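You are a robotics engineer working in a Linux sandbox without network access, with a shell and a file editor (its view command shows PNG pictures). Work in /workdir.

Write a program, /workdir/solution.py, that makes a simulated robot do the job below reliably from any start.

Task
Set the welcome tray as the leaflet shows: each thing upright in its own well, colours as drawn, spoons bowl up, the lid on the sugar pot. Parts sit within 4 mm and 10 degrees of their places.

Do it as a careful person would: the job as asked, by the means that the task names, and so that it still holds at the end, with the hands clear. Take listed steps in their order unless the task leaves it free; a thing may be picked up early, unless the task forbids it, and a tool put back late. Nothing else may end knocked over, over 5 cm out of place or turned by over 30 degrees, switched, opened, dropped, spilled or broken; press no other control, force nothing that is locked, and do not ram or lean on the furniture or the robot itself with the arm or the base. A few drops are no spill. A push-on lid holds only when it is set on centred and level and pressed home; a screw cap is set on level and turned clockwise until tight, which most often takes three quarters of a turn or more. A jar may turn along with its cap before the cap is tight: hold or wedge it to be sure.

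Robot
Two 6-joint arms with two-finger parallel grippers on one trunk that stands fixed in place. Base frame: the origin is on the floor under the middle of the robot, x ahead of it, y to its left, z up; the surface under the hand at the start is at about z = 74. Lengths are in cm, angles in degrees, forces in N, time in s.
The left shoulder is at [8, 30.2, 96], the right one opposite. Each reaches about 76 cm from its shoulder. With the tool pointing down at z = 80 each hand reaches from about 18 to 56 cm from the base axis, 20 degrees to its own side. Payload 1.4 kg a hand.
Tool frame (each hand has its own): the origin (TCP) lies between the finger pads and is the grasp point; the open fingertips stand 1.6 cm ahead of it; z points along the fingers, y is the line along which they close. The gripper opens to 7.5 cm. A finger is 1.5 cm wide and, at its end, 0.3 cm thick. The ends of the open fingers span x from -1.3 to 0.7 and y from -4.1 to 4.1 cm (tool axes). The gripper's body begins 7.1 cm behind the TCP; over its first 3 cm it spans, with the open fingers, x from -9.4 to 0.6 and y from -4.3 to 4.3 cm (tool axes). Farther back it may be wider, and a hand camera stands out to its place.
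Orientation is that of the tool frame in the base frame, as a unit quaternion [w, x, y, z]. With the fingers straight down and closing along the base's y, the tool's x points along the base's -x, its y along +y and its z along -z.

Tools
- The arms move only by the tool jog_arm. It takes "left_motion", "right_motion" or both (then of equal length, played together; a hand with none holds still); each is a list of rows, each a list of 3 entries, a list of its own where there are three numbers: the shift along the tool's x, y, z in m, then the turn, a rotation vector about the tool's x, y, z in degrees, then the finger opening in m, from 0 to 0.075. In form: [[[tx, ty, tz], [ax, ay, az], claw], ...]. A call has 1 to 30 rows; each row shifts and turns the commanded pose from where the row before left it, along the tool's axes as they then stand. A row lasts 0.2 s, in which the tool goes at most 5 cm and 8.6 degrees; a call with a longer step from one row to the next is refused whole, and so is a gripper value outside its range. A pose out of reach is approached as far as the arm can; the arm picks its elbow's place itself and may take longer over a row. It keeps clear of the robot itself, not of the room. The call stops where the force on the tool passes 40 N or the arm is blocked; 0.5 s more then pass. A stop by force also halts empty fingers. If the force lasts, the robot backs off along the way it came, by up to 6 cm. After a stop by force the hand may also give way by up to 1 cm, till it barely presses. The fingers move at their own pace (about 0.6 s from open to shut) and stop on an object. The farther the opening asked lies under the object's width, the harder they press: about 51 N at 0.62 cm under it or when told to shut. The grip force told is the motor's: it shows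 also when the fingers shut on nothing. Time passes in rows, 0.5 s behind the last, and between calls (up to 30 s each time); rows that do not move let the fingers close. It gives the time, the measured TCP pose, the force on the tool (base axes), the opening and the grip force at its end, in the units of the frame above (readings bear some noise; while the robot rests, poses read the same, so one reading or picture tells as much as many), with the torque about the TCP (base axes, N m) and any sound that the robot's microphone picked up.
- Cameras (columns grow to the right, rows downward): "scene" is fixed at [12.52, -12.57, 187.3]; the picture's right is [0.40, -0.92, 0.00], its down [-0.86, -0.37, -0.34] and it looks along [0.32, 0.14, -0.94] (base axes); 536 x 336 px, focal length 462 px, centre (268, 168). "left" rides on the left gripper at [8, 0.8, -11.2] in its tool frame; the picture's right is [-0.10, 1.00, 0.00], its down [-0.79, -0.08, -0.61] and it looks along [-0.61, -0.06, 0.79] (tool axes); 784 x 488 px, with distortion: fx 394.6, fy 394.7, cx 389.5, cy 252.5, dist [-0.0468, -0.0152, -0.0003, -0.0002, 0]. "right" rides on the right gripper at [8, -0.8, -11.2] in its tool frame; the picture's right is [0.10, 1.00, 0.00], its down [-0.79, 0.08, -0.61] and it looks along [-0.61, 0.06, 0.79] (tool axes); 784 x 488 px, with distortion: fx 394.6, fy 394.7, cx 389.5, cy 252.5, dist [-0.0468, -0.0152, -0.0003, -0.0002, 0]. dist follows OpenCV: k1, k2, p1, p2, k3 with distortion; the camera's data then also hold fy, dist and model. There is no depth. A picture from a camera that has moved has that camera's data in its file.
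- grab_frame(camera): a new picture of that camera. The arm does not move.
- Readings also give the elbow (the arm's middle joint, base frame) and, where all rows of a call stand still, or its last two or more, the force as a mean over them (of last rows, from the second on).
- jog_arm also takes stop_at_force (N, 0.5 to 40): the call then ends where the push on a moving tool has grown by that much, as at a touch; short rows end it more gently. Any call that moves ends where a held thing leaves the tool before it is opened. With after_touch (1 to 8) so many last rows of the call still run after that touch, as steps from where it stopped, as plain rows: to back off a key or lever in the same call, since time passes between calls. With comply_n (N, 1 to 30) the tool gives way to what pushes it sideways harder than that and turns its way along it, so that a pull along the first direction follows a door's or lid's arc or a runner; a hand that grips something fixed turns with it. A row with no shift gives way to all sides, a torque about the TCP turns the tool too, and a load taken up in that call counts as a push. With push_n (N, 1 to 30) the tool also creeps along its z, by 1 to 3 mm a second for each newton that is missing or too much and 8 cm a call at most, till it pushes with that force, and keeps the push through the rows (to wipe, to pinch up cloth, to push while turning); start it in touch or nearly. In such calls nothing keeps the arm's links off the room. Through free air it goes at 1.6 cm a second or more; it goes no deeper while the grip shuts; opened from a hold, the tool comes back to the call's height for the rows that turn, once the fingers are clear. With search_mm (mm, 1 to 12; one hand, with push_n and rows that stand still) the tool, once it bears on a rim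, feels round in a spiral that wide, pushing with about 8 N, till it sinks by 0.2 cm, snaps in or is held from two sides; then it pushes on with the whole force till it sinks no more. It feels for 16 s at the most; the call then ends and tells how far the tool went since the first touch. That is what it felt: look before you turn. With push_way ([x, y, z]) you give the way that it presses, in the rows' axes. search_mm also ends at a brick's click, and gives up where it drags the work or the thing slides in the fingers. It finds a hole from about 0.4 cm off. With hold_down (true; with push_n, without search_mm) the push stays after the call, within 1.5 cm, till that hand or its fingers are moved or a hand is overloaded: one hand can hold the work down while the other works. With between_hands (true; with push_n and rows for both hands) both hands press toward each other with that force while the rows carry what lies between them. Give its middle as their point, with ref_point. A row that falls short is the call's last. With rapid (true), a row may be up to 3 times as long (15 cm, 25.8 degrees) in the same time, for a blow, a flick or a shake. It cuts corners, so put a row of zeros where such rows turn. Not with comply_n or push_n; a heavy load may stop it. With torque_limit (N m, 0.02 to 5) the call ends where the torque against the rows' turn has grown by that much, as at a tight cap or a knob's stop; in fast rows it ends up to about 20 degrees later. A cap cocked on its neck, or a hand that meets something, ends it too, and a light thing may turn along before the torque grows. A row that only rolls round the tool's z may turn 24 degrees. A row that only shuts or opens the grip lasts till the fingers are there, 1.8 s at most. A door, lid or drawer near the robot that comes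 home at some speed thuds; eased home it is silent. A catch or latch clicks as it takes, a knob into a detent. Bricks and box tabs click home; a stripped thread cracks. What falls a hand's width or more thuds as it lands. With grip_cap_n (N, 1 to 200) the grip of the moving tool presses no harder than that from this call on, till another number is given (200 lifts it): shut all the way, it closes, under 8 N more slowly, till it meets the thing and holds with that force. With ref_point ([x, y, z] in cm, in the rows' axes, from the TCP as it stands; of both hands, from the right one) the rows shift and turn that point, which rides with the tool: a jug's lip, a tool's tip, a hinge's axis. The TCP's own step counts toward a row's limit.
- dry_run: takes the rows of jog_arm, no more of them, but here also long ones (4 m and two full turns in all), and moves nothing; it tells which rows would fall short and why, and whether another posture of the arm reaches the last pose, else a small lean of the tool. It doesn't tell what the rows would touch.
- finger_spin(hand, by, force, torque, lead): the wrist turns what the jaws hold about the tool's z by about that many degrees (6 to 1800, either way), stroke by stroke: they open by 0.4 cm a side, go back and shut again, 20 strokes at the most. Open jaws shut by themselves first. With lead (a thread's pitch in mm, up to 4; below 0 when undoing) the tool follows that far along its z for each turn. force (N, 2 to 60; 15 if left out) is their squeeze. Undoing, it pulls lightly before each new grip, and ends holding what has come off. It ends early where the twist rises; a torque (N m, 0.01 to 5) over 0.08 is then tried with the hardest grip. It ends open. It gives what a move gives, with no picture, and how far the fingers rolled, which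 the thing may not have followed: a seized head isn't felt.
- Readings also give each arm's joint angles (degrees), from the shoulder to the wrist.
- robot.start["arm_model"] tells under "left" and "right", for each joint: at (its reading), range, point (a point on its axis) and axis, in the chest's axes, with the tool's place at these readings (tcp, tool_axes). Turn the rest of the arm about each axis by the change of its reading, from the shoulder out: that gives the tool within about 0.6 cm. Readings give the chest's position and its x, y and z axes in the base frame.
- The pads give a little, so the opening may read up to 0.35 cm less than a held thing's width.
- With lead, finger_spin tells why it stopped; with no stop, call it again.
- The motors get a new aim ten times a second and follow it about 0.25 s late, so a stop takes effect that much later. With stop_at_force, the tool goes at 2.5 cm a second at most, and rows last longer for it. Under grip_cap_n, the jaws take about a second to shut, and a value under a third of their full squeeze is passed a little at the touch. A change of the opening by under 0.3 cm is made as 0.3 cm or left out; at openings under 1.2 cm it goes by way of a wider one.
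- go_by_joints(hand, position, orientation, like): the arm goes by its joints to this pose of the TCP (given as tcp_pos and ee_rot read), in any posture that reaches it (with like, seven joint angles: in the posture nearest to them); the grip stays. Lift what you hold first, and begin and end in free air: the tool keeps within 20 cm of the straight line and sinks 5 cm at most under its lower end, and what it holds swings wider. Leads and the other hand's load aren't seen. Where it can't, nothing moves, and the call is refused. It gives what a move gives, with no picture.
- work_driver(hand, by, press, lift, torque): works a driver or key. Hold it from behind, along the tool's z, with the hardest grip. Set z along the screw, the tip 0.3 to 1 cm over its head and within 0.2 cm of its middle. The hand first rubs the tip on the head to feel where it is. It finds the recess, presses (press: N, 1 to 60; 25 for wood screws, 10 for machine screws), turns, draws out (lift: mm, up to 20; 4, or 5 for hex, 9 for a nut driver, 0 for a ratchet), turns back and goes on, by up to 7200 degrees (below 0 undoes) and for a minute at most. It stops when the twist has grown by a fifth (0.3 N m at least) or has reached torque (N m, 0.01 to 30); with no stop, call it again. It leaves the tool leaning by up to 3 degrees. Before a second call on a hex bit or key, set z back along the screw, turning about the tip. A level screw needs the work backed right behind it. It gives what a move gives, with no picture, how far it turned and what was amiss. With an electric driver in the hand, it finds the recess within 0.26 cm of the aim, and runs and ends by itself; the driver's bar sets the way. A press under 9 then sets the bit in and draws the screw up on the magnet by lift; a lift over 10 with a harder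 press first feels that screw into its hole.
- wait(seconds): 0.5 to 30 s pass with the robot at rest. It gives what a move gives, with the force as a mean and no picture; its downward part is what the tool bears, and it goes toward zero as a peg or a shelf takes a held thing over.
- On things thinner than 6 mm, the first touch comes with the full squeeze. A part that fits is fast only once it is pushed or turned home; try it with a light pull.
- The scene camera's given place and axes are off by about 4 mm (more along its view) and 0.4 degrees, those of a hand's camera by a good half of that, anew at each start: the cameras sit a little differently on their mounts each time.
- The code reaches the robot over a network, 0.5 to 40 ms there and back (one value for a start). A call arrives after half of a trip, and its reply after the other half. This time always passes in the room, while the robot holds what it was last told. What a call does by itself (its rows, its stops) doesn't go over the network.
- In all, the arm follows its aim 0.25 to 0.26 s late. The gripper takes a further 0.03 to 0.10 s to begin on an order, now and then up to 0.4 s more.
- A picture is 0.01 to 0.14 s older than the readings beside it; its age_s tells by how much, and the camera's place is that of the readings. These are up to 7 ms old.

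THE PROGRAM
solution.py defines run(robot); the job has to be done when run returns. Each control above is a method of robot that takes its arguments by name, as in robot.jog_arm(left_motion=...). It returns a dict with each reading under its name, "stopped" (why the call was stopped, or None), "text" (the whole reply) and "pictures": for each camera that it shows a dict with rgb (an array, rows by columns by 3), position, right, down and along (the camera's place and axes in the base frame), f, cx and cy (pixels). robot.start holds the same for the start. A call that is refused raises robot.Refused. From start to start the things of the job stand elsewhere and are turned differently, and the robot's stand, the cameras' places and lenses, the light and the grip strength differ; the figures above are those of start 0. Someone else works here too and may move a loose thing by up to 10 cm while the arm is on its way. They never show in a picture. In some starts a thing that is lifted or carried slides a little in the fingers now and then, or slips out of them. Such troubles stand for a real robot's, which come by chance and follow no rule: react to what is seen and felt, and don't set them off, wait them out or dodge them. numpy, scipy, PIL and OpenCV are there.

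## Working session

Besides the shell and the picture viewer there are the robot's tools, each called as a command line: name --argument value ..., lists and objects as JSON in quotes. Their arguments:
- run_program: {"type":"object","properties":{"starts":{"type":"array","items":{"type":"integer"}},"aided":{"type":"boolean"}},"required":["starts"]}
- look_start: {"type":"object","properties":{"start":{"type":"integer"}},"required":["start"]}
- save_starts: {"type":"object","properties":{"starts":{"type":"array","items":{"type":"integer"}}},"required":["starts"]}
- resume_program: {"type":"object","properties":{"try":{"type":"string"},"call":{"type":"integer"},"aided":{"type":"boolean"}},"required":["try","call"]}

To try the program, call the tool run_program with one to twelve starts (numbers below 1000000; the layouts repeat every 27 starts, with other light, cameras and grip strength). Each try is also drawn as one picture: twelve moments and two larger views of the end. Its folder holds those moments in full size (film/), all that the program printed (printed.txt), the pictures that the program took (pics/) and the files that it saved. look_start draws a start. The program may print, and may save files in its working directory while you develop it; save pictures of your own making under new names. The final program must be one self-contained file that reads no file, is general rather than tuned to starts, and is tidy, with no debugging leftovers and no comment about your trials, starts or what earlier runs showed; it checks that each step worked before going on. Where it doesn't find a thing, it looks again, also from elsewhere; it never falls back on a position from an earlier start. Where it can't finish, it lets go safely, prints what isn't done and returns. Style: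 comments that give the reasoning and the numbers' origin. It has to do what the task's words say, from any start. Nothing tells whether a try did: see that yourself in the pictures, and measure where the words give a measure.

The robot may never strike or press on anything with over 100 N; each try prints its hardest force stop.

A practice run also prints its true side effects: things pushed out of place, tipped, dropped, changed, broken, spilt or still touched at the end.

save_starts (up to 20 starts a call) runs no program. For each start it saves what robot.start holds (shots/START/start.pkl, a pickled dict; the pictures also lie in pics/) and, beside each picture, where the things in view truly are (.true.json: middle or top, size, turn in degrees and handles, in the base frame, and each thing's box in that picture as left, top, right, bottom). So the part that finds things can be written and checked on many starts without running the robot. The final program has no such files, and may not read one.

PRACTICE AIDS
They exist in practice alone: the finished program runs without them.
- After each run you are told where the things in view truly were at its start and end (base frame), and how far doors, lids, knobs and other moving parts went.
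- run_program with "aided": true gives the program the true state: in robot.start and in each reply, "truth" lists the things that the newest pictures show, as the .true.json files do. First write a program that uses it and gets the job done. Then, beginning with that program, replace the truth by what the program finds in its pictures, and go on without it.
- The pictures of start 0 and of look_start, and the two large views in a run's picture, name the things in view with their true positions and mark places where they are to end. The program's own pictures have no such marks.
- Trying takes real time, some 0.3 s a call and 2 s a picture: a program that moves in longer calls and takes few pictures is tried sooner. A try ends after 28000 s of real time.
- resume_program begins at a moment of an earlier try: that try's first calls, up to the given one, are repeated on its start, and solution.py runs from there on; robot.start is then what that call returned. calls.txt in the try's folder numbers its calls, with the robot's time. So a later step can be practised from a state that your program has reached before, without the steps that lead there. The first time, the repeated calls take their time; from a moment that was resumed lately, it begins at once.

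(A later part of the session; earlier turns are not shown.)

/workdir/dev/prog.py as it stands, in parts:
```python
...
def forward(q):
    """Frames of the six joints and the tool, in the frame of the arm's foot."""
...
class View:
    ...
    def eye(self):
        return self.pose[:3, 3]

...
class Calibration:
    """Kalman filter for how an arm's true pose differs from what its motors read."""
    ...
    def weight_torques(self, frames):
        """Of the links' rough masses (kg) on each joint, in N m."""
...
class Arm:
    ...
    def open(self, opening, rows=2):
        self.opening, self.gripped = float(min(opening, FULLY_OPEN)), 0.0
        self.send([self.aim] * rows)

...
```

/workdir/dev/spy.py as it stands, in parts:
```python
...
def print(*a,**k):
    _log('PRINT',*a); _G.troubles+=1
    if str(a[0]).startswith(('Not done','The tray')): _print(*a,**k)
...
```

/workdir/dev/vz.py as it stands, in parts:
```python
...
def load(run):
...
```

```bash
cd /workdir; sed -n 1,300p src/60_job.py
```

```text
# ------------------------------------------------------------------------------------- the job

PRESS = 0.5             # how far the aim leads when setting down: about 2.5 N
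SQUEEZE = 20.0          # N; light cartons bear it.  The spoon gets twice that, lest it swivel.
PINCH = 4.0             # N; a card askew in such a grip bears on its slot with less than 1 N


class Job:
    def __init__(self, robot):
        self.robot, self.rng = robot, np.random.default_rng(0)
        self.base = shift(-48, 12)          # the middle of where the tray may stand, till it is found
        self.arms = [Arm(robot, name, self.base) for name in ("right", "left")]
        self.things = []
        self.last_seen = None               # where a thing went missing, till it has been looked for

    # ---- what is known

    @property
    def missing(self):
        names = [sort_of(step) for step in STEPS]
        for thing in self.things:
            names.remove(thing.name)
        return names

    @property
    def undone(self):
        return [step for step in STEPS if not self.placed(step)]

    def placed(self, step):
        """The thing that fulfils a step.  A cup's well is round, so its handle needs a check of its own."""
        return next((t for t in self.things if t.seat == step and (t.name != "cup" or angle_between(t.pose[:3, 0], -X) < 9)), None)

    def at_rest(self, *without):
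        return [t for t in self.things if t not in without and all(t is not arm.load for arm in self.arms)]

    def blockers(self, *without):
        platform = (block(*PLATFORM[:2], (80, PLATFORM[2])), self.base, 0.5)
        return FIXED + [platform] + [b for thing in self.at_rest(*without) for b in thing.blockers()]

    def room(self, *without, blind=False):
        """What the hands must keep clear of.  `blind` allows for the tallest thing at any spot."""
        prisms = [prism(*PLATFORM[:2], PLATFORM[2] + 1.5, self.base), prism(*MAT, MAT_Z), prism(*TRAY, TRAY_Z),
                  prism(*RACK, RACK_Z), prism(*CLOTHS)]
        prisms += [p for thing in self.at_rest(*without) for p in thing.prisms()]
        return Obstacles(prisms + [prism(*TABLE, 87.0)] * blind)

    def lose(self, thing):
        self.things.remove(thing)
        self.last_seen = thing.centre

    # ---- travelling

    def go(self, arm, joints, room):
        path = route(arm, arm.joints, joints, room, arm.balls())
        if path is None or not arm.allows(path):
            return False
        arm.follow(path)
        return True

    def park(self, arm):
        """Off to the arm's own side, out of the other's way and of the pictures."""
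        if not arm.parked:
            for column in ([50, 27, 27, 80, 0, 0], [60, 32, 30, 70, 0, 0]):
                if self.go(arm, from_column(column) * (SIDE[arm.name], 1, 1, 1, 1, 1), self.room(blind=bool(self.missing))):
                    arm.parked = True
                    return
            raise Trouble(f"the {arm.name} arm finds no way to its side")

    def make_way(self, arm):
        self.park(self.arms[1 - self.arms.index(arm)])

    # ---- looking

    def outlooks(self, arm, points):
        """Postures high over everything, their cameras' places, and how well each shows each point."""
        column = self.rng.uniform([-85, 14, 14, 55, -40, -112], [35, 51, 36, 120, 40, 112], (6000, 6))
        joints = from_column(column * (SIDE[arm.name], 1, 1, 1, 1, 1))
        joints = joints[arm.slack(joints) > 3]
        joints = joints[self.room(blind=True).clearance(arm.pose_at(joints), hand_balls(FULLY_OPEN)[::3]) > 1.9][:1200]
        cameras = arm.pose_at(joints) @ arm.mount
        rays = points - cameras[:, None, :3, 3]
        free = arm.lens.free_mask(arm.mount, FULLY_OPEN, margin=22)
        quality = lookup(free, arm.lens.project(rays @ cameras[:, :3, :3])).astype(float)
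        # Far and flat views count for less, and those over the platform's edge for nothing.
        quality *= np.minimum(36 / np.linalg.norm(rays, axis=-1), 1) ** 2 * np.clip((62 - angle_between(rays, -Z)) / 22, 0, 1)
        crossing = apply(inv(self.base), points + rays / rays[..., 2:] * (PLATFORM[2] - points[:, 2:]))
        return joints, cameras[:, :3, 3], quality * (crossing[..., 0] > PLATFORM[0][1] + 1)

    def look_from(self, arm, joints, merit):
        """Looks from the posture of most merit that can be reached; gives its number and the view."""
        arm.opening = FULLY_OPEN
        for k in np.argsort(-merit)[:40]:
            if self.go(arm, joints[k], self.room(blind=True)):
                return k, arm.look(self.blockers())
        raise Trouble(f"the {arm.name} arm finds no way to look")

    def calibrate(self, arm):
        """Views of the whole tray from very different postures bring out the joints' errors."""
        joints, _, quality = self.outlooks(arm, grid(np.arange(-10.0, 11, 2.5), np.arange(-17.5, 18, 2.5), [TRAY_Z]))
        shows, views = quality.mean(1), []
        apart = np.full(len(joints), 150.0)
        while arm.calibration.sightings < 4:
            if len(views) == 12:
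                raise Trouble(f"the {arm.name} camera does not make out the tray")
            k, view = self.look_from(arm, joints, shows ** 2 * apart)
            apart = np.minimum(apart, np.linalg.norm((joints - joints[k]) * (1, 1, 1, 1, 1.5, 0.5), axis=1))
            views.append(view)
        return views

    def cover(self, arm, points, need, most):
        """Looks till each point has been seen as often as `need` says, which it counts down."""
        joints, eyes, quality = self.outlooks(arm, points)
        views = []
        while len(views) < most:
            gain = np.minimum(quality, need).sum(1)
            if gain.max() < 0.012 * len(points):
                break
            self.make_way(arm)
            k, view = self.look_from(arm, joints, gain / (1 + abs(joints - arm.joints).max(1) / 400))
            need -= np.minimum(quality[k], need)
            quality *= np.clip(np.linalg.norm(eyes - eyes[k], axis=1) / 12, 0, 1)[:, None]
            views.append(view)
        return views

    def watch(self, centre, radius, most):
        """Views of a round part of the table from several sides; the nearer arm takes the first ones."""
        points = grid(*[np.arange(low, high, 2.5) for low, high in TABLE], [TRAY_Z])
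        distance = np.linalg.norm(points[:, :2] - centre[:2], axis=1)
        points = points[distance < distance.min() + radius]
        need, views = np.full(len(points), 2.5), []
        for arm in sorted(self.arms, key=lambda a: np.linalg.norm(a.calibration.foot[:2, 3] - centre[:2])):
            if need.mean() > 0.6:
                views += self.cover(arm, points, need, most)
        return views

    def locate_tray(self):
        """Finds the tray in the scene camera's picture; if need be with the arms out of the way."""
        picture = self.robot.start["pictures"]["scene"]
        for _ in range(3):
            base = find_tray(picture)
            if base is not None:
                self.base = base
                for arm in self.arms:
                    arm.calibration = Calibration(base @ arm.foot_in_base)
                return
            for arm in self.arms:
                self.park(arm)
            picture = self.robot.grab_frame(camera="scene")["pictures"]["scene"]
        raise Trouble("the tray is not in sight")

    def survey(self):
        """Calibrates both arms and finds all the things."""
        points = grid(*[np.arange(low, high, 3) for low, high in TABLE], [TRAY_Z])
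        points = points[~inside(points, TRAY, -1) & (points[:, 0] < MAT[0][1] + 1)]
        views = []
        for arm in self.arms:
            self.make_way(arm)
            own = points[points[:, 1] * SIDE[arm.name] > -3]
            new = self.calibrate(arm) + self.cover(arm, own, np.full(len(own), 2.0), 9)
            arm.find_fingers(new)
            for view in new:
                arm.realign(view, self.blockers())
            views += new
        self.things = [Thing(sort_of(slot), SEATS[slot][0], slot) for slot in SLOTS]
        for thing in self.at_rest():
            self.confirm(thing, views)
        self.things += find_things(self.missing, views, self.things, self.rng)
        if self.missing:
            self.search()

    def search(self):
        """Looks for the missing things: round the spot where one went missing, then everywhere."""
        areas = [(self.last_seen, 15, 4)] * (self.last_seen is not None) + [(np.zeros(2), 100, 9)]
        views = []
        for area in areas:
            views += self.watch(*area)
            for thing in self.at_rest():
                if not thing.seat:
                    self.confirm(thing, views)
            self.things += find_things(self.missing, views, self.things, self.rng)
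            self.last_seen = None
            if not self.missing:
                return

    def confirm(self, thing, views):
        """Measures a thing anew.  True if it is there, False if it is gone, None if the views can't tell."""
        others = [b for other in self.at_rest(thing) if np.linalg.norm(other.centre - thing.centre) < 25 for b in other.blockers()]
        views = best_views([view.without(others) for view in views], thing.centre, 0.7 * thing.kind.size, 4)
        if not views:
            return None
        seen = examine(thing.name, thing.pose, views, self.blockers(thing), 0.7)
        # Glossy things mirror their surroundings, so a good outline is enough; a fair one needs the colours too.
        if seen.share + max(seen.colour, seen.colour / 4) > 0.6 and seen.share > 0.3:
            thing.pose, thing.seat = seen.pose, seen.seat
            return True
        if seen.share + seen.colour < (0.1 if thing.seat else 0.35) and seen.shown > 0.3 * thing.kind.size ** 2:
            self.lose(thing)
            return False
        return None

    def review(self, thing, views):
        """Whether a thing is seen where the hand is going; raises Trouble if it or a neighbour is gone."""
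        near = [other for other in self.at_rest(thing) if not other.seat and np.linalg.norm(other.centre - thing.centre) < 12]
        found = {other: self.confirm(other, views) for other in [thing] + near}
        for other, there in found.items():
            if there is False:
                raise Trouble(f"the {other.name} is not where it was")
        return found[thing]

    def view_load(self, arm):
        """A view in which the fingers are not masked out, and all that may hide the thing between them."""
        view = arm.look(self.blockers()).without([])
        view.free = view.lens.free_mask(arm.mount)
        return view, self.blockers() + [(Solid(corners), arm.tool, 0.08) for corners in finger_pieces(arm.width)]

    def check_load(self, arm, anew=True):
        """Looks, and measures how the thing lies between the fingers; gives whether it has slid.

        Unless it is to be measured `anew`, the last measurement stands, bar a slide.
        """
        thing, before = arm.load, arm.hold
        view, blockers = self.view_load(arm)
        tool = arm.tool
        # The pads fix the thing across them; it may slide down between them and swivel about their axis.
        axes, slide = np.kron(np.eye(2), tool[:3, :3]), np.r_[0.3 * way_up(tool), 0, 0, 0]
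        doubt = axes @ spread(0.05, (1.0, 3, 1.0)) @ axes.T + np.outer(slide, slide)

        def fit(hold, doubt):
            carry = lever(apply(tool @ hold, thing.kind.middle) - apply(tool, PAD))
            pose, _, share = fit_outline(thing.kind, tool @ hold, carry @ doubt @ carry.T, [view], blockers, 0.5)
            return share, inv(tool) @ pose

        thing.share, hold = fit(arm.taken, doubt) if anew else fit(arm.hold, doubt / 50)
        if thing.share < 0.8:
            x, z, swivel = grid(np.arange(-1.5, 1.6, 0.5), np.arange(-1.5, 1.6, 0.5), np.arange(-42, 43, 7)).T
            holds = shift(PAD[0] + x, 0, PAD[2] + z) @ turn(Y, swivel) @ shift(*-PAD) @ arm.taken
            likeliest = holds[np.argsort(-support(thing.kind, tool @ holds, [view], 200)[0])[:4]]
            share, slid = max((fit(start, doubt + axes @ spread((0.3, 0, 0.3), (0, 5, 0)) @ axes.T) for start in [arm.hold, *likeliest]),
                              key=lambda result: result[0])
            if share > max(thing.share + 0.15, 0.5):
                thing.share, hold, arm.taken = share, slid, slid
        if thing.share > 0.3:
            arm.hold = hold
        thing.pose = tool @ arm.hold
        change = between(before, arm.hold)
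        return np.linalg.norm(change[:3]) > 0.6 or np.linalg.norm(change[3:]) > 5

    # ---- handling

    def plans(self, step, tried):
        """Plans for a step, the cheapest first; after them plans that clear a neighbour out of the way."""
        goal = SEATS[step][0].copy()
        if step == "lid":
            goal[:2, 3] = (goal[:2, 3] + self.placed("pot").pose[:2, 3]) / 2
        things = [t for t in self.things if t.name == sort_of(step) and not (t.seat in STEPS and t.seat != step)]
        in_the_well = [t for t in self.at_rest(self.placed("pot")) if np.linalg.norm(t.centre[:2] - goal[:2, 3]) < 3 and t.seat in (None, step)]
        if any(t in things for t in in_the_well):
            things = [t for t in things if t in in_the_well]
        elif in_the_well:
            yield self.clearing(in_the_well[0], in_the_well[0], tried)
        yield from sorted((Plan(t, [goal], step, self.arms, self.room(t), tried) for t in things), key=lambda plan: plan.cost)
        for thing in things:
            near = sorted((t for t in self.at_rest(thing) if t.kind.stands and np.linalg.norm(t.centre - thing.centre) < 14),
                          key=lambda t: np.linalg.norm(t.centre - thing.centre) + 6 * bool(t.seat))[:5]
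            for group in [[other] for other in near] + [near]:
                if np.isfinite(Plan(thing, [goal], step, self.arms, self.room(thing, *group), tried).cost):
                    yield from (self.clearing(other, thing, tried) for other in group)

    def clearing(self, other, thing, tried):
        """A plan that stands another thing well away from one that it hinders."""
        spots = [pose for pose in resting_places(other, self.room()) if pose[2, 2] > 0.9 and np.linalg.norm(pose[:3, 3] - thing.centre) > 13]
        return Plan(other, spots[:40], None, self.arms, self.room(other), tried)

    def first_move(self, plan):
        """The rows of the plan's best first move whose ends the arm is really allowed to reach, if any."""
        for _ in range(25):
            if not np.isfinite(plan.cost):
                break
            take, leave = plan.first_move()
            arm = self.arms[take["arm"]]
            self.make_way(arm)
            for row in (take, leave):
                over = arm.raised(row["joints"], 6)
                path = route(arm, arm.joints, over, plan.room, hand_balls(plan.grips["span"][take["grip"]] + TAKE))
                if path is None or not arm.allows(np.vstack([path, np.linspace(over, row["joints"], 4)])):
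                    plan.forbid(row)
                    break
            else:
                return take, leave
        return None

    def widest(self, tool, thing, least):
        """An opening for the fingers round a thing: up to 1 cm more than the least, where there is room."""
        openings = np.minimum(least + np.array([0, 0.35, 0.7, 1.0]), FULLY_OPEN)
        gaps = self.room(thing).clearance(np.array([tool] * 4), hand_balls(openings))
        return openings[gaps >= np.minimum((openings - least) / 2 + 0.4, gaps[0])].max()

    def approach(self, arm, thing, pose, grip):
```

```bash
cd /workdir; sed -n 300,570p src/60_job.py; cat dev/spy.py dev/rec.py dev/xc.py dev/build.py
```

```text
    def approach(self, arm, thing, pose, grip):
        """Brings the open hand over a thing, measuring it on the way; gives the tool's pose for the grip."""
        tool, before = pose @ grip["tool"], thing.pose
        arm.opening = self.widest(tool, thing, grip["span"] + TAKE)
        clear = headroom(tool, thing, 0.9)
        # The first look is from above the tallest thing, in case one has been moved here.
        views = []
        for height in (max(MAT_Z + 9 - tool[2, 3], clear) + 3, clear):
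            if not self.go(arm, arm.raised(arm.solve(tool), height), self.room()):
                raise Trouble(f"no way to the {thing.name}")
            views.append(arm.look(self.blockers()))
            # The card is seen edge-on from here; its slot tells more than the picture.
            if thing.name == "card" and thing.seat:
                continue
            seen = self.review(thing, views)
            tool = thing.pose @ inv(before) @ pose @ grip["tool"]
            gap = self.room(thing).clearance(tool[None], hand_balls(grip["span"] + TAKE))[0]
            if arm.slack(arm.solve(tool)) < 0 or gap < 0.02 or np.linalg.norm(between(before, thing.pose)[3:]) > 15:
                raise Trouble(f"the {thing.name} needs another grip")
            if not (seen or thing.seat or thing.doubted or height > clear):
                thing.doubted = True
                self.confirm(thing, self.watch(thing.centre, 6, 3))
                raise Trouble(f"the {thing.name} had to be looked at from elsewhere")
        return tool

    def pick(self, arm, thing, tool, grip):
        """Grips a thing and lifts it off."""
        up, clear = way_up(tool), headroom(tool, thing, 0.6)
        arm.opening = self.widest(tool, thing, grip["span"] + TAKE)
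        for height in (clear, min(clear - 0.3, 0.8), 0):
            arm.glide(shift(*height * up) @ tool)
        if np.linalg.norm(between(tool, arm.tool)[:3]) > 0.12:
            arm.glide(tool)
        if np.linalg.norm(between(tool, arm.tool)[:3]) > 0.4:
            self.lose(thing)
            raise Trouble(f"the fingers met something at the {thing.name}")
        slant = 1.2 * np.tan(np.arcsin(abs(tool[2, 1]))) * (thing.name == "card")
        if thing.name == "card":
            # On so thin a thing a capped grip begins with the full squeeze, unless it is in touch already.
            arm.open(grip["width"] + slant, rows=6)
        arm.shut({"card": PINCH, "spoon": 2 * SQUEEZE}.get(thing.name, SQUEEZE))
        # The pads give by up to 0.35 cm.
        if not grip["width"] - 0.6 < arm.width < grip["width"] + 1.5 * slant + 0.35:
            self.lose(thing)
            raise Trouble(f"the fingers shut at {arm.width:.1f} cm on the {thing.name}")
        # The fingers have centred the thing and squared it with their pads.
        planned = inv(grip["tool"])
        arm.taken = arm.hold = nudge(planned, between(planned, inv(arm.tool) @ tool @ planned) * (1, 0, 1, 0, 1, 0))
        arm.load, arm.gripped, thing.seat, thing.doubted = thing, grip["width"], None, False
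        arm.glide(shift(z=3) @ arm.tool)
        if thing.name == "card":
            arm.shut(SQUEEZE)
        self.check_load(arm)

    def set_down(self, arm, target, depth):
        """Lowers the held thing to a pose that lies `depth` below a rim.

        True if it got there, False if it doesn't go in, None if it has slid in the fingers.
        """
        def off():
            return (arm.tool @ arm.hold)[:3, 3] - target[:3, 3]

        def bring(height, touching=False):
            arm.glide(shift(*aside + height * Z) @ target @ inv(arm.hold), 0.6, touching)

        def sink():
            """Goes down till the thing stalls, most gently at the rim and the floor; true if at the floor."""
            for _ in range(8):
                height = off()[2]
                bring(height - PRESS * (1 if min(height, abs(height - depth)) < 0.5 else 2), touching=True)
                if off()[2] > height - 0.15:
                    break
            return off()[2] < (depth / 2 if depth else 0.9)

        # One camera is least sure along its line of sight, so later attempts vary that way.
        sight = unit(((arm.tool @ arm.mount)[:3, 3] - target[:3, 3]) * (1, 1, 0))
        for attempt, along in enumerate((0, 0, 0.15, -0.15, 0.3, -0.3)):
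            aside = along * sight
            if self.check_load(arm):
                return None
            bring(depth + 1)
            if depth:
                bring(depth + 0.5)
                if self.check_load(arm, anew=False):
                    return None
                bring(depth + 0.25)
            bring(depth - PRESS)
            if not depth or off()[2] < depth - 0.3:
                if sink():
                    return True
            if depth:
                arm.stir(0.15 + 0.03 * attempt)
                if sink():
                    return True
            bring(depth + 2.2, touching=True)
        return False

    def slot_in(self, arm, seat, tilt):
        """Brings the card into a slot, where the tool has that tilt in the end; answers as set_down does.

        The leaning card's foot is pressed into the slot's mouth.  Caught there, the card comes
        upright in a light grip as the hand goes on.
        """
        home, depth = SEATS[seat]

        def bring(upright, height, touching=False):
            """Leaning by three quarters of the tilt, the card needs no more reach than upright."""
            pose = askew(seat, tilt * (3 + upright) / 4, tilt * 3 / 4 * (1 - upright))
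            arm.glide(shift(z=height) @ pose @ inv(arm.hold), 0.6, touching)

        for attempt in range(5):
            bring(0, depth + 1.5)
            if self.check_load(arm):
                return None
            bring(0, depth + 0.5)
            self.check_load(arm, anew=False)
            bring(0, depth + 0.25)
            bring(0, depth - PRESS)
            arm.stir(0.18 + 0.04 * attempt)
            arm.shut(PINCH)
            for upright in (1 / 3, 2 / 3, 1):
                bring(upright, depth - PRESS, touching=True)
            for height in (0, -PRESS):
                bring(1, height, touching=True)
            view, blockers = self.view_load(arm)
            pose, _, share = fit_outline(arm.load.kind, home, spread((0.5, 0.2, 0.4), (1, 6, 1)), [view], blockers, 0.8)
            if share > 0.5 and np.linalg.norm(pose[:3, 3] - home[:3, 3]) < 0.35:
                arm.hold = inv(arm.tool) @ pose
                return True
            bring(1, depth + 1.5, touching=True)
            arm.shut(SQUEEZE)
        return False

    def release(self, arm, least):
        """Opens the fingers and takes them up off the thing."""
        thing = arm.load
        thing.pose = arm.tool @ arm.hold
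        arm.relax()
        arm.open(self.widest(arm.tool, thing, least))
        arm.load = None
        tool = arm.tool
        clear = headroom(tool, thing, 1.5)
        arm.glide(shift(*min(clear, 3) * way_up(tool)) @ tool)
        arm.rise(max(clear - 3, 0) + 2)

    def deliver(self, arm, plan, opening):
        """Sets the held thing down at the best place that takes it."""
        thing, failed = arm.load, set()
        for _ in range(10):
            try:
                targets = [t for t in plan.targets(arm, opening, self.room()) if t[2] not in failed]
                for target, joints, place in targets[:30]:
                    seat = plan.seats.get(place)
                    depth = SEATS[seat][1] if seat else 0
                    if self.go(arm, arm.raised(joints, depth + 2), self.room()):
                        break
                else:
                    failed.update(t[2] for t in targets[:30])
                    continue
                if thing.name == "card" and seat:
                    arrived = self.slot_in(arm, seat, angle_between(target[:3, 2], Z))
                else:
                    arrived = self.set_down(arm, target, depth)
            except Trouble as trouble:
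                if not arm.gripped:
                    raise
                print(trouble)
                arm.rise(3)
                arrived = False
            if arrived:
                thing.seat = seat
                self.release(arm, opening)
                self.confirm(thing, [arm.look(self.blockers())])
                return
            if arrived is False:
                print(f"the {thing.name} does not go down there")
                failed.add(place)
        raise Trouble(f"no way to set the {thing.name} down")

    def recover(self):
        """Brings the hands up and empty; what they still hold is first lowered till it rests on something."""
        for arm in self.arms:
            if arm.parked:
                continue
            try:
                for _ in range(30 if arm.load and arm.gripped else 0):
                    height = arm.tool[2, 3]
                    arm.glide(shift(z=-1) @ arm.tool, touching=True)
                    if arm.tool[2, 3] > height - 0.3:
                        break
            except Trouble as trouble:
                print(trouble)
            if arm.load:
                arm.load.pose = arm.tool @ arm.hold
                self.lose(arm.load)
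                arm.load = None
            if arm.opening == 0:
                arm.open(arm.width + 1.2)
            arm.rise(max(90 - arm.tool[2, 3], 0.5))

    def advance(self, step, tried):
        """Makes one move toward a step; False if there is none to be made."""
        for plan in self.plans(step, tried):
            rows = self.first_move(plan)
            if rows:
                arm, grip = self.arms[rows[0]["arm"]], plan.grips[rows[0]["grip"]]
                try:
                    tool = self.approach(arm, plan.thing, plan.poses[rows[0]["pose"]], grip)
                finally:
                    tried.append(rows[0])
                tried.append(rows[1])
                self.pick(arm, plan.thing, tool, grip)
                self.deliver(arm, plan, grip["span"] + RELEASE)
                return True
        return False

    def fulfil(self, step):
        """Works on a step till it is done, for twelve moves at most."""
        tried, searches = [], 0
        for _ in range(12):
            try:
                if self.last_seen is not None:
                    self.search()
                if self.placed(step):
                    return
                if not self.advance(step, tried):
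                    print(f"{step}: nothing found that can be moved there")
                    if searches == 2:
                        return
                    searches += 1
                    # What seems out of reach may be mismeasured or mistaken.
                    for thing in [t for t in self.things if t.name == sort_of(step) and not t.seat]:
                        self.lose(thing)
                    self.search()
            except Trouble as trouble:
                print(f"{step}: {trouble}")
                self.recover()

    def work(self):
        self.locate_tray()
        self.survey()
        for _ in range(3):
            for step in STEPS:
                if step != "lid" or self.placed("pot"):
                    self.fulfil(step)
            views = self.watch(np.zeros(2), 17, 4)
            for thing in self.at_rest():
                self.confirm(thing, views)
            if not self.undone:
                return


def headroom(tool, thing, gap):
    """How far the tool has to rise for its fingertips to clear a thing's top by a gap."""
    return apply(thing.pose, thing.kind.hull.corners)[:, 2].max() + gap - apply(tool, FINGER[0, 0] * Z)[2]


def run(robot):
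    job = Job(robot)
    for part in (job.work, job.recover, *(functools.partial(job.park, arm) for arm in job.arms)):
        try:
            part()
        except (Trouble, robot.Refused) as trouble:
            print(trouble)
    print("Not done: " + ", ".join(job.undone) if job.undone else "The tray is set.")
# ---- dev logging
import traceback as _tb
np.set_printoptions(precision=2,suppress=True,linewidth=200)
_NAME={'blue tea carton':'blue tea','green tea carton':'green tea','yellow tea carton':'yellow tea','shortbread packet':'shortbread','small milk bottle':'milk','mini red jam jar':'red jam','mini orange jam jar':'orange jam','mini purple jam jar':'purple jam','gold coffee capsule':'gold capsule','teal coffee capsule':'teal capsule','blue rimmed cup':'cup','coffee spoon':'spoon','green sugar pot':'pot','sugar pot lid':'lid','welcome card':'card'}
class _G: f=None; R=None; J=None; o=None; pic=0; al=[]; troubles=0; budget=1700; maxtr=14
class _Abort(BaseException): pass
def _log(*a): _print(f'{_G.R.n:4d}',*a,file=_G.f,flush=True)
_print=print
def print(*a,**k):
    _log('PRINT',*a); _G.troubles+=1
    if str(a[0]).startswith(('Not done','The tray')): _print(*a,**k)
def _wrap(cls,name,after=None,before=None):
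    f=getattr(cls,name)
    def g(self,*a,**k):
        b=before(self,*a,**k) if before else None
        r=f(self,*a,**k)
        if after: after(self,r,b,*a,**k)
        return r
    setattr(cls,name,g)
def _truth(th):
    T=_G.R.truth
    if not T: return ''
    if _G.o is None:
        sp=[t for t in _G.R.start['truth'] if t['name']=='coffee spoon']
        if not sp: return ''
        s=max(sp,key=lambda t:t['centre'][1])
        _G.o=np.array([round((s['centre'][0]-2.4)/5)*5+2.4-9.55+.3,round((s['centre'][1]+.2)/5)*5-.2+23.0-.27,0])
    c=[t for t in T if _NAME.get(t['name'])==th.name]
    if not c: return ''
    p=th.centre+(1.05*th.pose[:3,0] if th.name=='cup' else 0)
    t=min(c,key=lambda t:np.linalg.norm(t['centre']-_G.o-p))
    return f"err{p-(t['centre']-_G.o)} tilt {angle_between(th.pose[:3,2],Z):.0f}/{t['tilt']}"
_align=align
def align(view,guess,doubt,blockers,tries=1):
    r=_align(view,guess,doubt,blockers,tries); _G.al.append(f'{r[1]}/{r[2]:.2f} d{np.linalg.norm(between(guess,view.pose)[:3]):.2f},{np.linalg.norm(between(guess,view.pose)[3:]):.2f}'); return r
def _snap(view=None):
    _G.R.note('state',pic=_G.pic,pose=None if view is None else view.pose,things=[(t.name,t.pose,t.seat) for t in _G.J.things])
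def _a_look(arm,v,b,*a):
    _G.pic+=1; v.pic=_G.pic; _log('  pic',_G.pic,arm.name,*_G.al); _snap(v)
_wrap(Arm,'look',_a_look,lambda *a:_G.al.clear())
_wrap(Arm,'glide',lambda arm,r,b,t,*a,**k:_log('   glide',b,'miss',between(t,arm.tool)[:3],f'{np.linalg.norm(between(t,arm.tool)[3:]):.1f}',(arm.tool@arm.hold)[:3,3] if arm.load else ''),lambda arm,t,*a,**k:between(arm.tool,t)[:3])
_wrap(Arm,'stir',lambda arm,r,b,x:_log('   stir',x,(arm.tool@arm.hold)[:3,3]))
_wrap(Arm,'shut',lambda arm,r,b,f:_log('  shut',arm.width,arm.reply[arm.name+'_finger_force']))
_wrap(Arm,'allows',lambda arm,r,b,p:None if r else _log('  REFUSED',arm.name,p[-1],arm.pose_at(p[-1])[:3,3]))
_wrap(Arm,'find_fingers',lambda arm,r,b,v:_log('mount',arm.mount[:3,3]-arm.given_mount[:3,3],arm.calibration.state[:24]))
_examine=examine
def examine(*a,**k):
    _G.seen=_examine(*a,**k); return _G.seen
def _a_conf(J,r,b,th,views):
    s=_G.seen
    if s: _log('  confirm',th.name,r,th.seat or '',f'c{s.colour:.2f} s{s.share:.2f} d{np.linalg.norm(s.centre-b):.2f}',th.centre if th.seat else '',_truth(th)); _snap()
def _b_conf(J,th,v):
    _G.seen=None; return th.centre
_wrap(Job,'confirm',_a_conf,_b_conf)
def _a_load(J,r,b,arm,**k):
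    m=shift(*arm.load.kind.middle); _log('  load','SLID' if r else '',f's{arm.load.share:.2f} w{arm.width} dh',between(b@m,arm.hold@m),'foot',arm.load.pose[:3,3],_truth(arm.load)); _snap()
_wrap(Job,'check_load',_a_load,lambda J,arm,**k:arm.taken)
_lean=lambda T:np.degrees(np.arctan2(-T[2,0],-T[2,2]))
_wrap(Job,'approach',None,lambda J,arm,th,pose,g:_log('PICK',th.name,arm.name,th.centre,f"lean {_lean(pose@g['tool']):.0f} w{g['width']} site",apply(g['tool'],np.array([-.2,0,.6])),arm.solve(pose@g['tool']).round()))
_wrap(Job,'set_down',lambda J,r,b,arm,t,d:_log(' DOWN',r,(arm.tool@arm.hold)[:3,3]-t[:3,3]),lambda J,arm,t,d:_log(' PUT',t[:3,3],d,f'lean {_lean(t@inv(arm.hold)):.0f}',arm.solve(t@inv(arm.hold)).round()))
def _check(*a):
    if _G.R.n>_G.budget or _G.troubles>_G.maxtr: raise _Abort()
_wrap(Job,'fulfil',None,lambda J,s:None if J.placed(s) else _log('=====',s,f'cpu {_tm.process_time():.0f}'))
_wrap(Job,'advance',None,_check)
_wrap(Job,'search',lambda J,r,b:(_log('SEARCHED, missing',J.missing),_snap()),lambda J:(_check(),_log('SEARCH',J.missing)))
_wrap(Job,'survey',lambda J,r,b:([_log(' found',t.name,t.seat or '',t.centre,f"c{t.colour:.2f} s{t.share:.2f}",_truth(t)) for t in J.things],_snap()))
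_wrap(Job,'__init__',lambda J,*a:setattr(_G,'J',J))
_run=run
def run(robot):
    _G.R=Rec(robot); _G.f=open('log.txt','w')
    try: _run(_G.R)
    except _Abort: _log('ABORT'); _print('aborted')
    except Exception: _log(_tb.format_exc()); _print('Error')
    _log('END',f'cpu {_tm.process_time():.0f}')
_wrap(Job,'slot_in',lambda J,r,b,arm,s,t:_log(' DOWN',r,(arm.tool@arm.hold)[:3,3]-SEATS[s][0][:3,3]),lambda J,arm,s,t:_log(' PUT',SEATS[s][0][:3,3],SEATS[s][1],f'lean {t:.0f}',arm.solve(askew(s,t)@inv(arm.hold)).round()))
import pickle as _pk, time as _tm
class Rec:
    """dev: logs every call"""
    def __init__(s, robot):
        s.r=robot; s.start=robot.start; s.Refused=robot.Refused; s.f=open('log.pkl','wb'); s.n=0
        s.dump(('start',{},robot.start)); s.truth=robot.start.get('truth')
    def dump(s,e):
        name,kw,r=e
        r=dict(r)
        if r.get('pictures'):
            r['pictures']={k:{**p,'rgb':cv2.imencode('.png',np.ascontiguousarray(p['rgb']),[cv2.IMWRITE_PNG_COMPRESSION,1])[1]} for k,p in r['pictures'].items()}
        _pk.dump((name,kw,r),s.f); s.f.flush()
    def note(s,name,**kw): s.dump(('note',dict(kind=name,**kw),{}))
    def __getattr__(s,name):
        f=getattr(s.r,name)
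        def g(**kw):
            r=f(**kw); s.n+=1; s.dump((name,kw,r))
            if r.get('truth'): s.truth=r['truth']
            return r
        return g
# only the card where the tray is far
_ff=Job.fulfil
def _few(J,s):
    if J.base[0,3]>-45.5 or s=='card': _ff(J,s)
    if J.base[0,3]<-45.5 and s=='card': raise _Abort()
Job.fulfil=_few
_fo=fit_outline
def fit_outline(kind,g,d,v,b,reach=.5):
    r=_fo(kind,g,d,v,b,reach)
    if reach==.8: _log('  slotfit',between(g,r[0]),r[2],_G.J.arms[0].width)
    return r
import sys,glob
parts=sorted(glob.glob('/workdir/src/*.py'))
s=''.join(open(p).read() for p in parts)
open('/workdir/dev/prog.py','w').write(s)
for t in sys.argv[1:]: s+='\n\n'+open(f'/workdir/dev/{t}.py').read()
open('/workdir/solution.py','w').write(s)
```

```bash
cd /workdir/dev; cat ms.py; echo ------; cat rp.py; echo ------; cat sm.py; echo; ls ../data
```

```text
# per-call aim/read table for analysis
from prog import *
import sys,pickle,re
from cache import rundir
np.set_printoptions(precision=2,suppress=True,linewidth=200)
def rd(r,s):
    w,x,y,z=r[s+'_ee_rot'];m=shift(*r[s+'_tcp_pos']);m[:3,:3]=Rotation.from_quat([x,y,z,w]).as_matrix();return m
J=lambda m,s:inverse(inv(shift(6,30*SIDE[s],96))@m)
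def table(run,N=2000):
    f=open(f'/workdir/runs/{rundir(run)}/log.pkl','rb');n=0;out=[]
    while n<N:
        try: name,kw,r=pickle.load(f)
        except Exception: break
        if name=='start': cmd={s:rd(r,s) for s in SIDE};mt={s:inv(rd(r,s))@camera_pose(r['pictures'][s]) for s in SIDE};continue
        if name=='note': continue
        n+=1
        if name=='jog_arm':
            s='left' if 'left_motion' in kw else 'right';A=[]
            for t,v,o in kw[s+'_motion']:
                m=shift(*np.array(t)*100);m[:3,:3]=Rotation.from_rotvec(v,degrees=True).as_matrix();cmd[s]=cmd[s]@m;A.append(J(cmd[s],s))
            out.append(dict(n=n,s=s,aims=np.array(A),read=J(rd(r,s),s),stop=r['stopped'],t=r['t'],kind='jog',force=r[s+'_contact_force']))
            if r['stopped']: cmd[s]=rd(r,s)
        if name=='grab_frame' and kw['camera']!='scene':
            s=kw['camera'];out.append(dict(n=n,s=s,read=J(camera_pose(r['pictures'][s])@inv(mt[s]),s),kind='pic',t=r.get('t')))
    return out
if __name__=='__main__':
  for run in sys.argv[1:]:
    T=table(run,900);pickle.dump(T,open(f'/workdir/data/t_{rundir(run)}.pkl','wb'))
    log=open(f'/workdir/runs/{rundir(run)}/log.txt').read();R=[]
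    q={e['n']:e for e in T}
    L=log.split('\n')
    for i,l in enumerate(L):
        m=re.match(r' *(\d+) +glide \[(.*?)\] miss \[(.*?)\] \S+ *$',l)
        if m and int(m[1]) in q:
            b,ms=[np.array(x.split(),float) for x in (m[2],m[3])];R.append(np.r_[q[int(m[1])]['read'][2],ms])
    R=np.array(R);print(run)
    for lo,hi in((-70,-35),(-35,-15),(-15,10),(10,90)):
        k=(R[:,0]>lo)&(R[:,0]<=hi)
        if k.any(): print('  elbow',lo,hi,k.sum(),'median|miss|',np.median(abs(R[k,1:]),0),'p90',np.percentile(abs(R[k,1:]),90,0))
------
# replay calibration offline
from d1 import *
import glob,os
class Fake:
    def __init__(s,st): s.start=st
    def grab_frame(s,camera): return s.next
def replay(s):
    run=os.path.basename(sorted(glob.glob(f'/workdir/runs/01[01]_start{s}'))[-1]);log=vz.load(run);rb=Fake(log[0][2])
    base=find_tray(rb.start['pictures']['scene']);arms={n:Arm(rb,n,base) for n in SIDE};V=[]
    bl=FIXED+[(block(*PLATFORM[:2],(80,PLATFORM[2])),base,.5)]
    for name,kw,r in log:
        if name=='jog_arm':
            a=arms['left' if 'left_motion' in kw else 'right'];a.reply=r;a.note(a.to_joints(a.reading()))
        if name=='grab_frame':
            rb.next=r;v=arms[kw['camera']].look(bl);v.name=kw['camera'];V.append(v)
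    return V,arms
if __name__=='__main__':
    A=[]
    for s in S:
        V,arms=replay(s);P=pickle.load(open(f'/workdir/data/p{s}.pkl','rb'));line=[]
        for k,(v,(p,good)) in enumerate(zip(V,P)):
            if good:
                e=(lever(v.pose[:3,2]*22)[:3]@between(v.pose,p)*10);A.append(e)
                if abs(e).max()>2.5: line.append(f'{k}:{e.round().astype(int)}')
        print(s,' '.join(line),[a.calibration.state[24:27] for a in arms.values()],flush=True)
        if len(sys.argv)>1:
            D=data(s)
            for v,w in zip(D['V'],V): v.pose=w.pose
            pickle.dump(D,open(f'/workdir/data/{s}.pkl','wb'))
    print(np.mean(A,0),np.std(A,0))
------
# one line per step ; -q: only steps with something odd
import sys,re,glob
def rd(r): return r if '/' in r else '/workdir/runs/'+r if 'start' in r else sorted(glob.glob(f'/workdir/runs/*_start{r}'))[-1]
quiet='-q' in sys.argv
for r in [a for a in sys.argv[1:] if a!='-q']:
    t=open(rd(r)+'/log.txt').read();print('##',rd(r).split('/')[-1],t.strip().split('\n')[-1])
    B=re.split(r'\n(?= *\d+ ===== )',t)
    for l in B[0].split('\n'):
        if re.search('PRINT|Error|SEARCHED',l): print(l)
    for b in B[1:]:
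        L=b.split('\n');o=[L[0].replace('===== ','').split(' cpu')[0].strip()+':'];st=0;odd=False;last=''
        for i,l in enumerate(L[1:]):
            if 'PICK' in l:
                m=re.search(r'PICK (.*) (left|right).*lean (\S+) w(\S+)',l);o.append(('' if m[1] in o[0] else f'({m[1]})')+f'{m[2][0].upper()}{m[3]}w{m[4]}')
            elif ' stir' in l: st+=1
            elif ' PUT' in l: st=0;o.append('>'+re.search(r'lean (\S+)',l)[1]+('' if re.search(r'\] (1\.\d|0\.\d) lean',l) else 'spot'))
            elif ' DOWN' in l:
                o.append('*'*st+('' if 'True' in l else l.split()[2]));odd|=st>1 or 'True' not in l;st=0
                c=[x for x in L[i+1:i+9] if 'confirm' in x];last=c[0] if c else ''
            elif 'SLID' in l: o.append('slid');odd=True
            elif 'PRINT' in l: o.append('*'*st+'!'+l.split('PRINT')[1].split(':',1)[-1]+';');st=0;odd|='tray is set' not in l
            elif 'REFUSED' in l: o.append('r')
            elif 'SEARCHED' in l: o.append('S'+l.split('missing')[1].replace(' []',''))
            elif 'Error' in l or 'ABORT' in l: o.append(l);odd=True
        if last: o.append(re.sub(r'\[[^\]]*\] ?(?=err)','',re.split(r'(?=True|False|None)',last)[1]).replace('  ',' '));odd|='True' not in last
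        if odd or not quiet: print(' '.join(x for x in o if x))

0.pkl
1.pkl
12.pkl
13.pkl
15.pkl
16.pkl
17.pkl
19.pkl
3.pkl
4.pkl
6.pkl
7.pkl
9.pkl
col.npz
col2.npy
f0.pkl
f1.pkl
f12.pkl
f13.pkl
f15.pkl
f16.pkl
f17.pkl
f19.pkl
f3.pkl
f4.pkl
f6.pkl
f7.pkl
f9.pkl
p0.pkl
p1.pkl
p12.pkl
p13.pkl
p15.pkl
p16.pkl
p17.pkl
p19.pkl
p3.pkl
p4.pkl
p6.pkl
p7.pkl
p9.pkl
r016_start0.pkl
r016_start2.pkl
r016_start5.pkl
src_ctx3
t_016_start0.pkl
t_016_start2.pkl
t_016_start5.pkl
t_018_start14.pkl
t_018_start6.pkl
t_018_start9.pkl
```

```bash
cd /workdir/dev; export OMP_NUM_THREADS=1; cat > an1.py <<'E'
from prog import *
import pickle,sys
np.set_printoptions(precision=2,suppress=True,linewidth=200)
cal=Calibration(np.eye(4))
for run in ['016_start0','016_start2','016_start5','018_start14','018_start6','018_start9']:
    T=pickle.load(open(f'/workdir/data/t_{run}.pkl','rb'))
    for s in ('right','left'):
        E=[e for e in T if e['s']==s]
        R=[];last=None;settle=[]
        for i,e in enumerate(E):
            if e['kind']=='jog':
                if last is not None and not e['stop'] and np.isfinite(e['aims']).all():
                    A=e['aims'];d=e['read']-last
                    # direction of last aim travel
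                    w=np.zeros(6)
                    for j in range(6):
                        dd=A[-1,j]-A[::-1,j];k=np.nonzero(abs(dd)>0.8)[0]
                        w[j]=np.sign(dd[k[0]]) if len(k) else 0
                    nxt=E[i+1] if i+1<len(E) and E[i+1]['kind']=='pic' else None
                    R.append(np.r_[A[-1]-e['read'],w,cal.weight_torques(forward(e['read'])),e['read'],(nxt['read']-e['read']) if nxt else np.full(6,np.nan)])
            last=e['read']
        R=np.array(R)
        if len(R)<40: continue
        print(run,s,len(R))
        for j in range(6):
            k=R[:,6+j]!=0
            F=np.c_[np.ones(k.sum()),R[k,12+j]-R[k,12+j].mean(),R[k,6+j]];y=R[k,j];w=np.ones(len(y))
            for _ in range(8):
                c=np.linalg.lstsq(F*w[:,None],y*w,rcond=None)[0];r=y-F@c;w=1/np.sqrt(1+(r/0.08)**2)
            print('  j',j,k.sum(),'c',c.round(3),'tq',R[k,12+j].mean().round(1),'res med/p90',np.percentile(abs(r),[50,90]),'settle',np.nanpercentile(abs(R[:,24+j]),[50,90]))
E
python an1.py
```

```text
016_start0 right 341
  j 0 73 c [0.08 0.   0.11] tq 0.0 res med/p90 [0.13 0.48] settle [0.03 0.07]
  j 1 149 c [0.09 0.02 0.29] tq 9.1 res med/p90 [0.31 1.6 ] settle [0.08 0.17]
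  j 2 150 c [-0.32  0.2   0.26] tq 5.0 res med/p90 [0.4  1.15] settle [0.13 0.31]
  j 3 192 c [ 0.13 -0.41  0.32] tq 0.2 res med/p90 [0.39 1.12] settle [0.09 0.23]
  j 4 81 c [-0.07  0.01  0.25] tq 0.1 res med/p90 [0.11 0.45] settle [0.05 0.11]
  j 5 79 c [0.14 0.   0.21] tq -0.0 res med/p90 [0.2  0.57] settle [0.04 0.1 ]
016_start0 left 187
  j 0 49 c [0.11 0.   0.2 ] tq 0.0 res med/p90 [0.12 0.28] settle [0.04 0.11]
  j 1 96 c [-0.17 -0.05  0.45] tq 9.0 res med/p90 [0.19 0.46] settle [0.07 0.17]
  j 2 107 c [ 0.24 -0.07  0.14] tq 5.2 res med/p90 [0.32 0.79] settle [0.13 0.33]
  j 3 125 c [-0.22 -0.04  0.32] tq 0.5 res med/p90 [0.27 0.67] settle [0.1  0.25]
  j 4 48 c [ 0.01 -0.06  0.14] tq -0.0 res med/p90 [0.09 0.23] settle [0.05 0.13]
  j 5 51 c [0.11 0.   0.22] tq -0.0 res med/p90 [0.11 0.3 ] settle [0.04 0.1 ]
016_start2 right 290
  j 0 81 c [-0.01  0.    0.15] tq 0.0 res med/p90 [0.09 0.22] settle [0.02 0.06]
  j 1 159 c [-0.18 -0.03  0.36] tq 8.9 res med/p90 [0.22 1.08] settle [0.05 0.15]
  j 2 178 c [ 0.12 -0.06  0.17] tq 5.0 res med/p90 [0.3  1.09] settle [0.08 0.27]
  j 3 199 c [-0.1   0.06  0.28] tq 0.2 res med/p90 [0.26 0.86] settle [0.08 0.21]
  j 4 95 c [0.05 0.25 0.27] tq 0.0 res med/p90 [0.11 0.3 ] settle [0.04 0.09]
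  j 5 91 c [-0.02  0.    0.16] tq 0.0 res med/p90 [0.13 0.31] settle [0.04 0.11]
016_start2 left 205
  j 0 66 c [0.01 0.   0.1 ] tq 0.0 res med/p90 [0.15 0.34] settle [0.05 0.12]
  j 1 121 c [0.04 0.03 0.4 ] tq 8.6 res med/p90 [0.25 0.59] settle [0.09 0.23]
  j 2 124 c [-0.28 -0.26  0.32] tq 5.0 res med/p90 [0.32 0.84] settle [0.14 0.35]
  j 3 142 c [ 0.17 -0.12  0.23] tq 0.3 res med/p90 [0.27 0.7 ] settle [0.11 0.25]
  j 4 69 c [0.11 0.09 0.21] tq -0.0 res med/p90 [0.13 0.29] settle [0.05 0.13]
  j 5 69 c [-0.31 -0.    0.18] tq -0.0 res med/p90 [0.17 0.37] settle [0.09 0.19]
016_start5 right 188
  j 0 76 c [-0.02  0.    0.09] tq 0.0 res med/p90 [0.09 0.32] settle [0.04 0.08]
  j 1 130 c [-0.04  0.02  0.29] tq 8.5 res med/p90 [0.29 1.05] settle [0.05 0.16]
  j 2 153 c [0.46 0.69 0.2 ] tq 5.2 res med/p90 [0.51 1.41] settle [0.07 0.25]
  j 3 152 c [ 0.05 -0.4   0.32] tq 0.3 res med/p90 [0.32 1.83] settle [0.09 0.25]
  j 4 80 c [0.04 0.1  0.25] tq 0.0 res med/p90 [0.11 0.45] settle [0.05 0.13]
  j 5 80 c [-0.22  0.    0.14] tq -0.0 res med/p90 [0.18 0.48] settle [0.04 0.12]
016_start5 left 275
  j 0 70 c [0.08 0.   0.18] tq 0.0 res med/p90 [0.11 0.3 ] settle [0.04 0.14]
  j 1 155 c [-0.23 -0.01  0.38] tq 8.6 res med/p90 [0.18 0.47] settle [0.13 0.27]
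  j 2 157 c [ 0.19 -0.2   0.2 ] tq 5.1 res med/p90 [0.21 0.6 ] settle [0.2  0.43]
  j 3 198 c [-0.1  -0.04  0.27] tq 0.6 res med/p90 [0.22 0.58] settle [0.1  0.22]
  j 4 69 c [-0.1   0.11  0.17] tq -0.0 res med/p90 [0.1  0.22] settle [0.08 0.17]
  j 5 71 c [ 0.03 -0.    0.2 ] tq 0.0 res med/p90 [0.17 0.4 ] settle [0.05 0.18]
018_start14 right 104
  j 0 18 c [-0.07  0.    0.14] tq 0.0 res med/p90 [0.07 0.22] settle [0.03 0.07]
  j 1 37 c [ 0.01 -0.03  0.52] tq 10.5 res med/p90 [0.3  0.98] settle [0.06 0.23]
  j 2 63 c [0.13 0.53 0.23] tq 5.4 res med/p90 [0.48 1.06] settle [0.15 0.53]
  j 3 64 c [-0.17 -0.42  0.38] tq 0.5 res med/p90 [0.37 0.99] settle [0.07 0.32]
  j 4 30 c [0.01 0.07 0.31] tq -0.1 res med/p90 [0.12 0.48] settle [0.07 0.15]
  j 5 19 c [0.05 0.   0.27] tq -0.0 res med/p90 [0.1 0.4] settle [0.04 0.14]
018_start6 right 313
  j 0 46 c [0.03 0.   0.07] tq 0.0 res med/p90 [0.08 0.21] settle [0.02 0.05]
  j 1 136 c [-0.22 -0.03  0.38] tq 11.2 res med/p90 [0.17 0.5 ] settle [0.06 0.15]
  j 2 200 c [ 0.45 -0.28  0.07] tq 5.6 res med/p90 [0.31 0.82] settle [0.14 0.33]
  j 3 194 c [-0.29  0.32  0.23] tq 0.7 res med/p90 [0.26 0.72] settle [0.12 0.33]
  j 4 64 c [-0.06 -0.24  0.27] tq -0.1 res med/p90 [0.1  0.26] settle [0.04 0.1 ]
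  j 5 73 c [-0.06  0.    0.22] tq 0.0 res med/p90 [0.1  0.31] settle [0.05 0.13]
018_start9 right 191
  j 0 60 c [0.01 0.   0.16] tq 0.0 res med/p90 [0.07 0.16] settle [0.02 0.08]
  j 1 102 c [0.1  0.02 0.4 ] tq 10.3 res med/p90 [0.21 0.75] settle [0.06 0.14]
  j 2 138 c [-0.25 -0.55  0.27] tq 5.5 res med/p90 [0.43 1.08] settle [0.08 0.25]
  j 3 139 c [0.14 0.3  0.2 ] tq 0.6 res med/p90 [0.31 0.76] settle [0.09 0.24]
  j 4 67 c [-0.04  0.47  0.24] tq 0.1 res med/p90 [0.14 0.31] settle [0.06 0.11]
  j 5 70 c [-0.01  0.    0.16] tq 0.0 res med/p90 [0.11 0.25] settle [0.06 0.16]
018_start9 left 45
  j 0 43 c [0.27 0.   0.1 ] tq 0.0 res med/p90 [0.13 0.28] settle [0.09 0.18]
  j 1 43 c [-0.15 -0.07  0.42] tq 8.6 res med/p90 [0.24 0.57] settle [0.07 0.18]
  j 2 44 c [-0.35  0.23  0.22] tq 5.4 res med/p90 [0.3 0.9] settle [0.12 0.35]
  j 3 44 c [0.2  0.08 0.21] tq 0.5 res med/p90 [0.15 0.59] settle [0.08 0.18]
  j 4 43 c [ 0.05 -0.52  0.21] tq -0.1 res med/p90 [0.09 0.34] settle [0.04 0.1 ]
  j 5 42 c [0.17 0.   0.19] tq 0.0 res med/p90 [0.14 0.34] settle [0.12 0.18]
```

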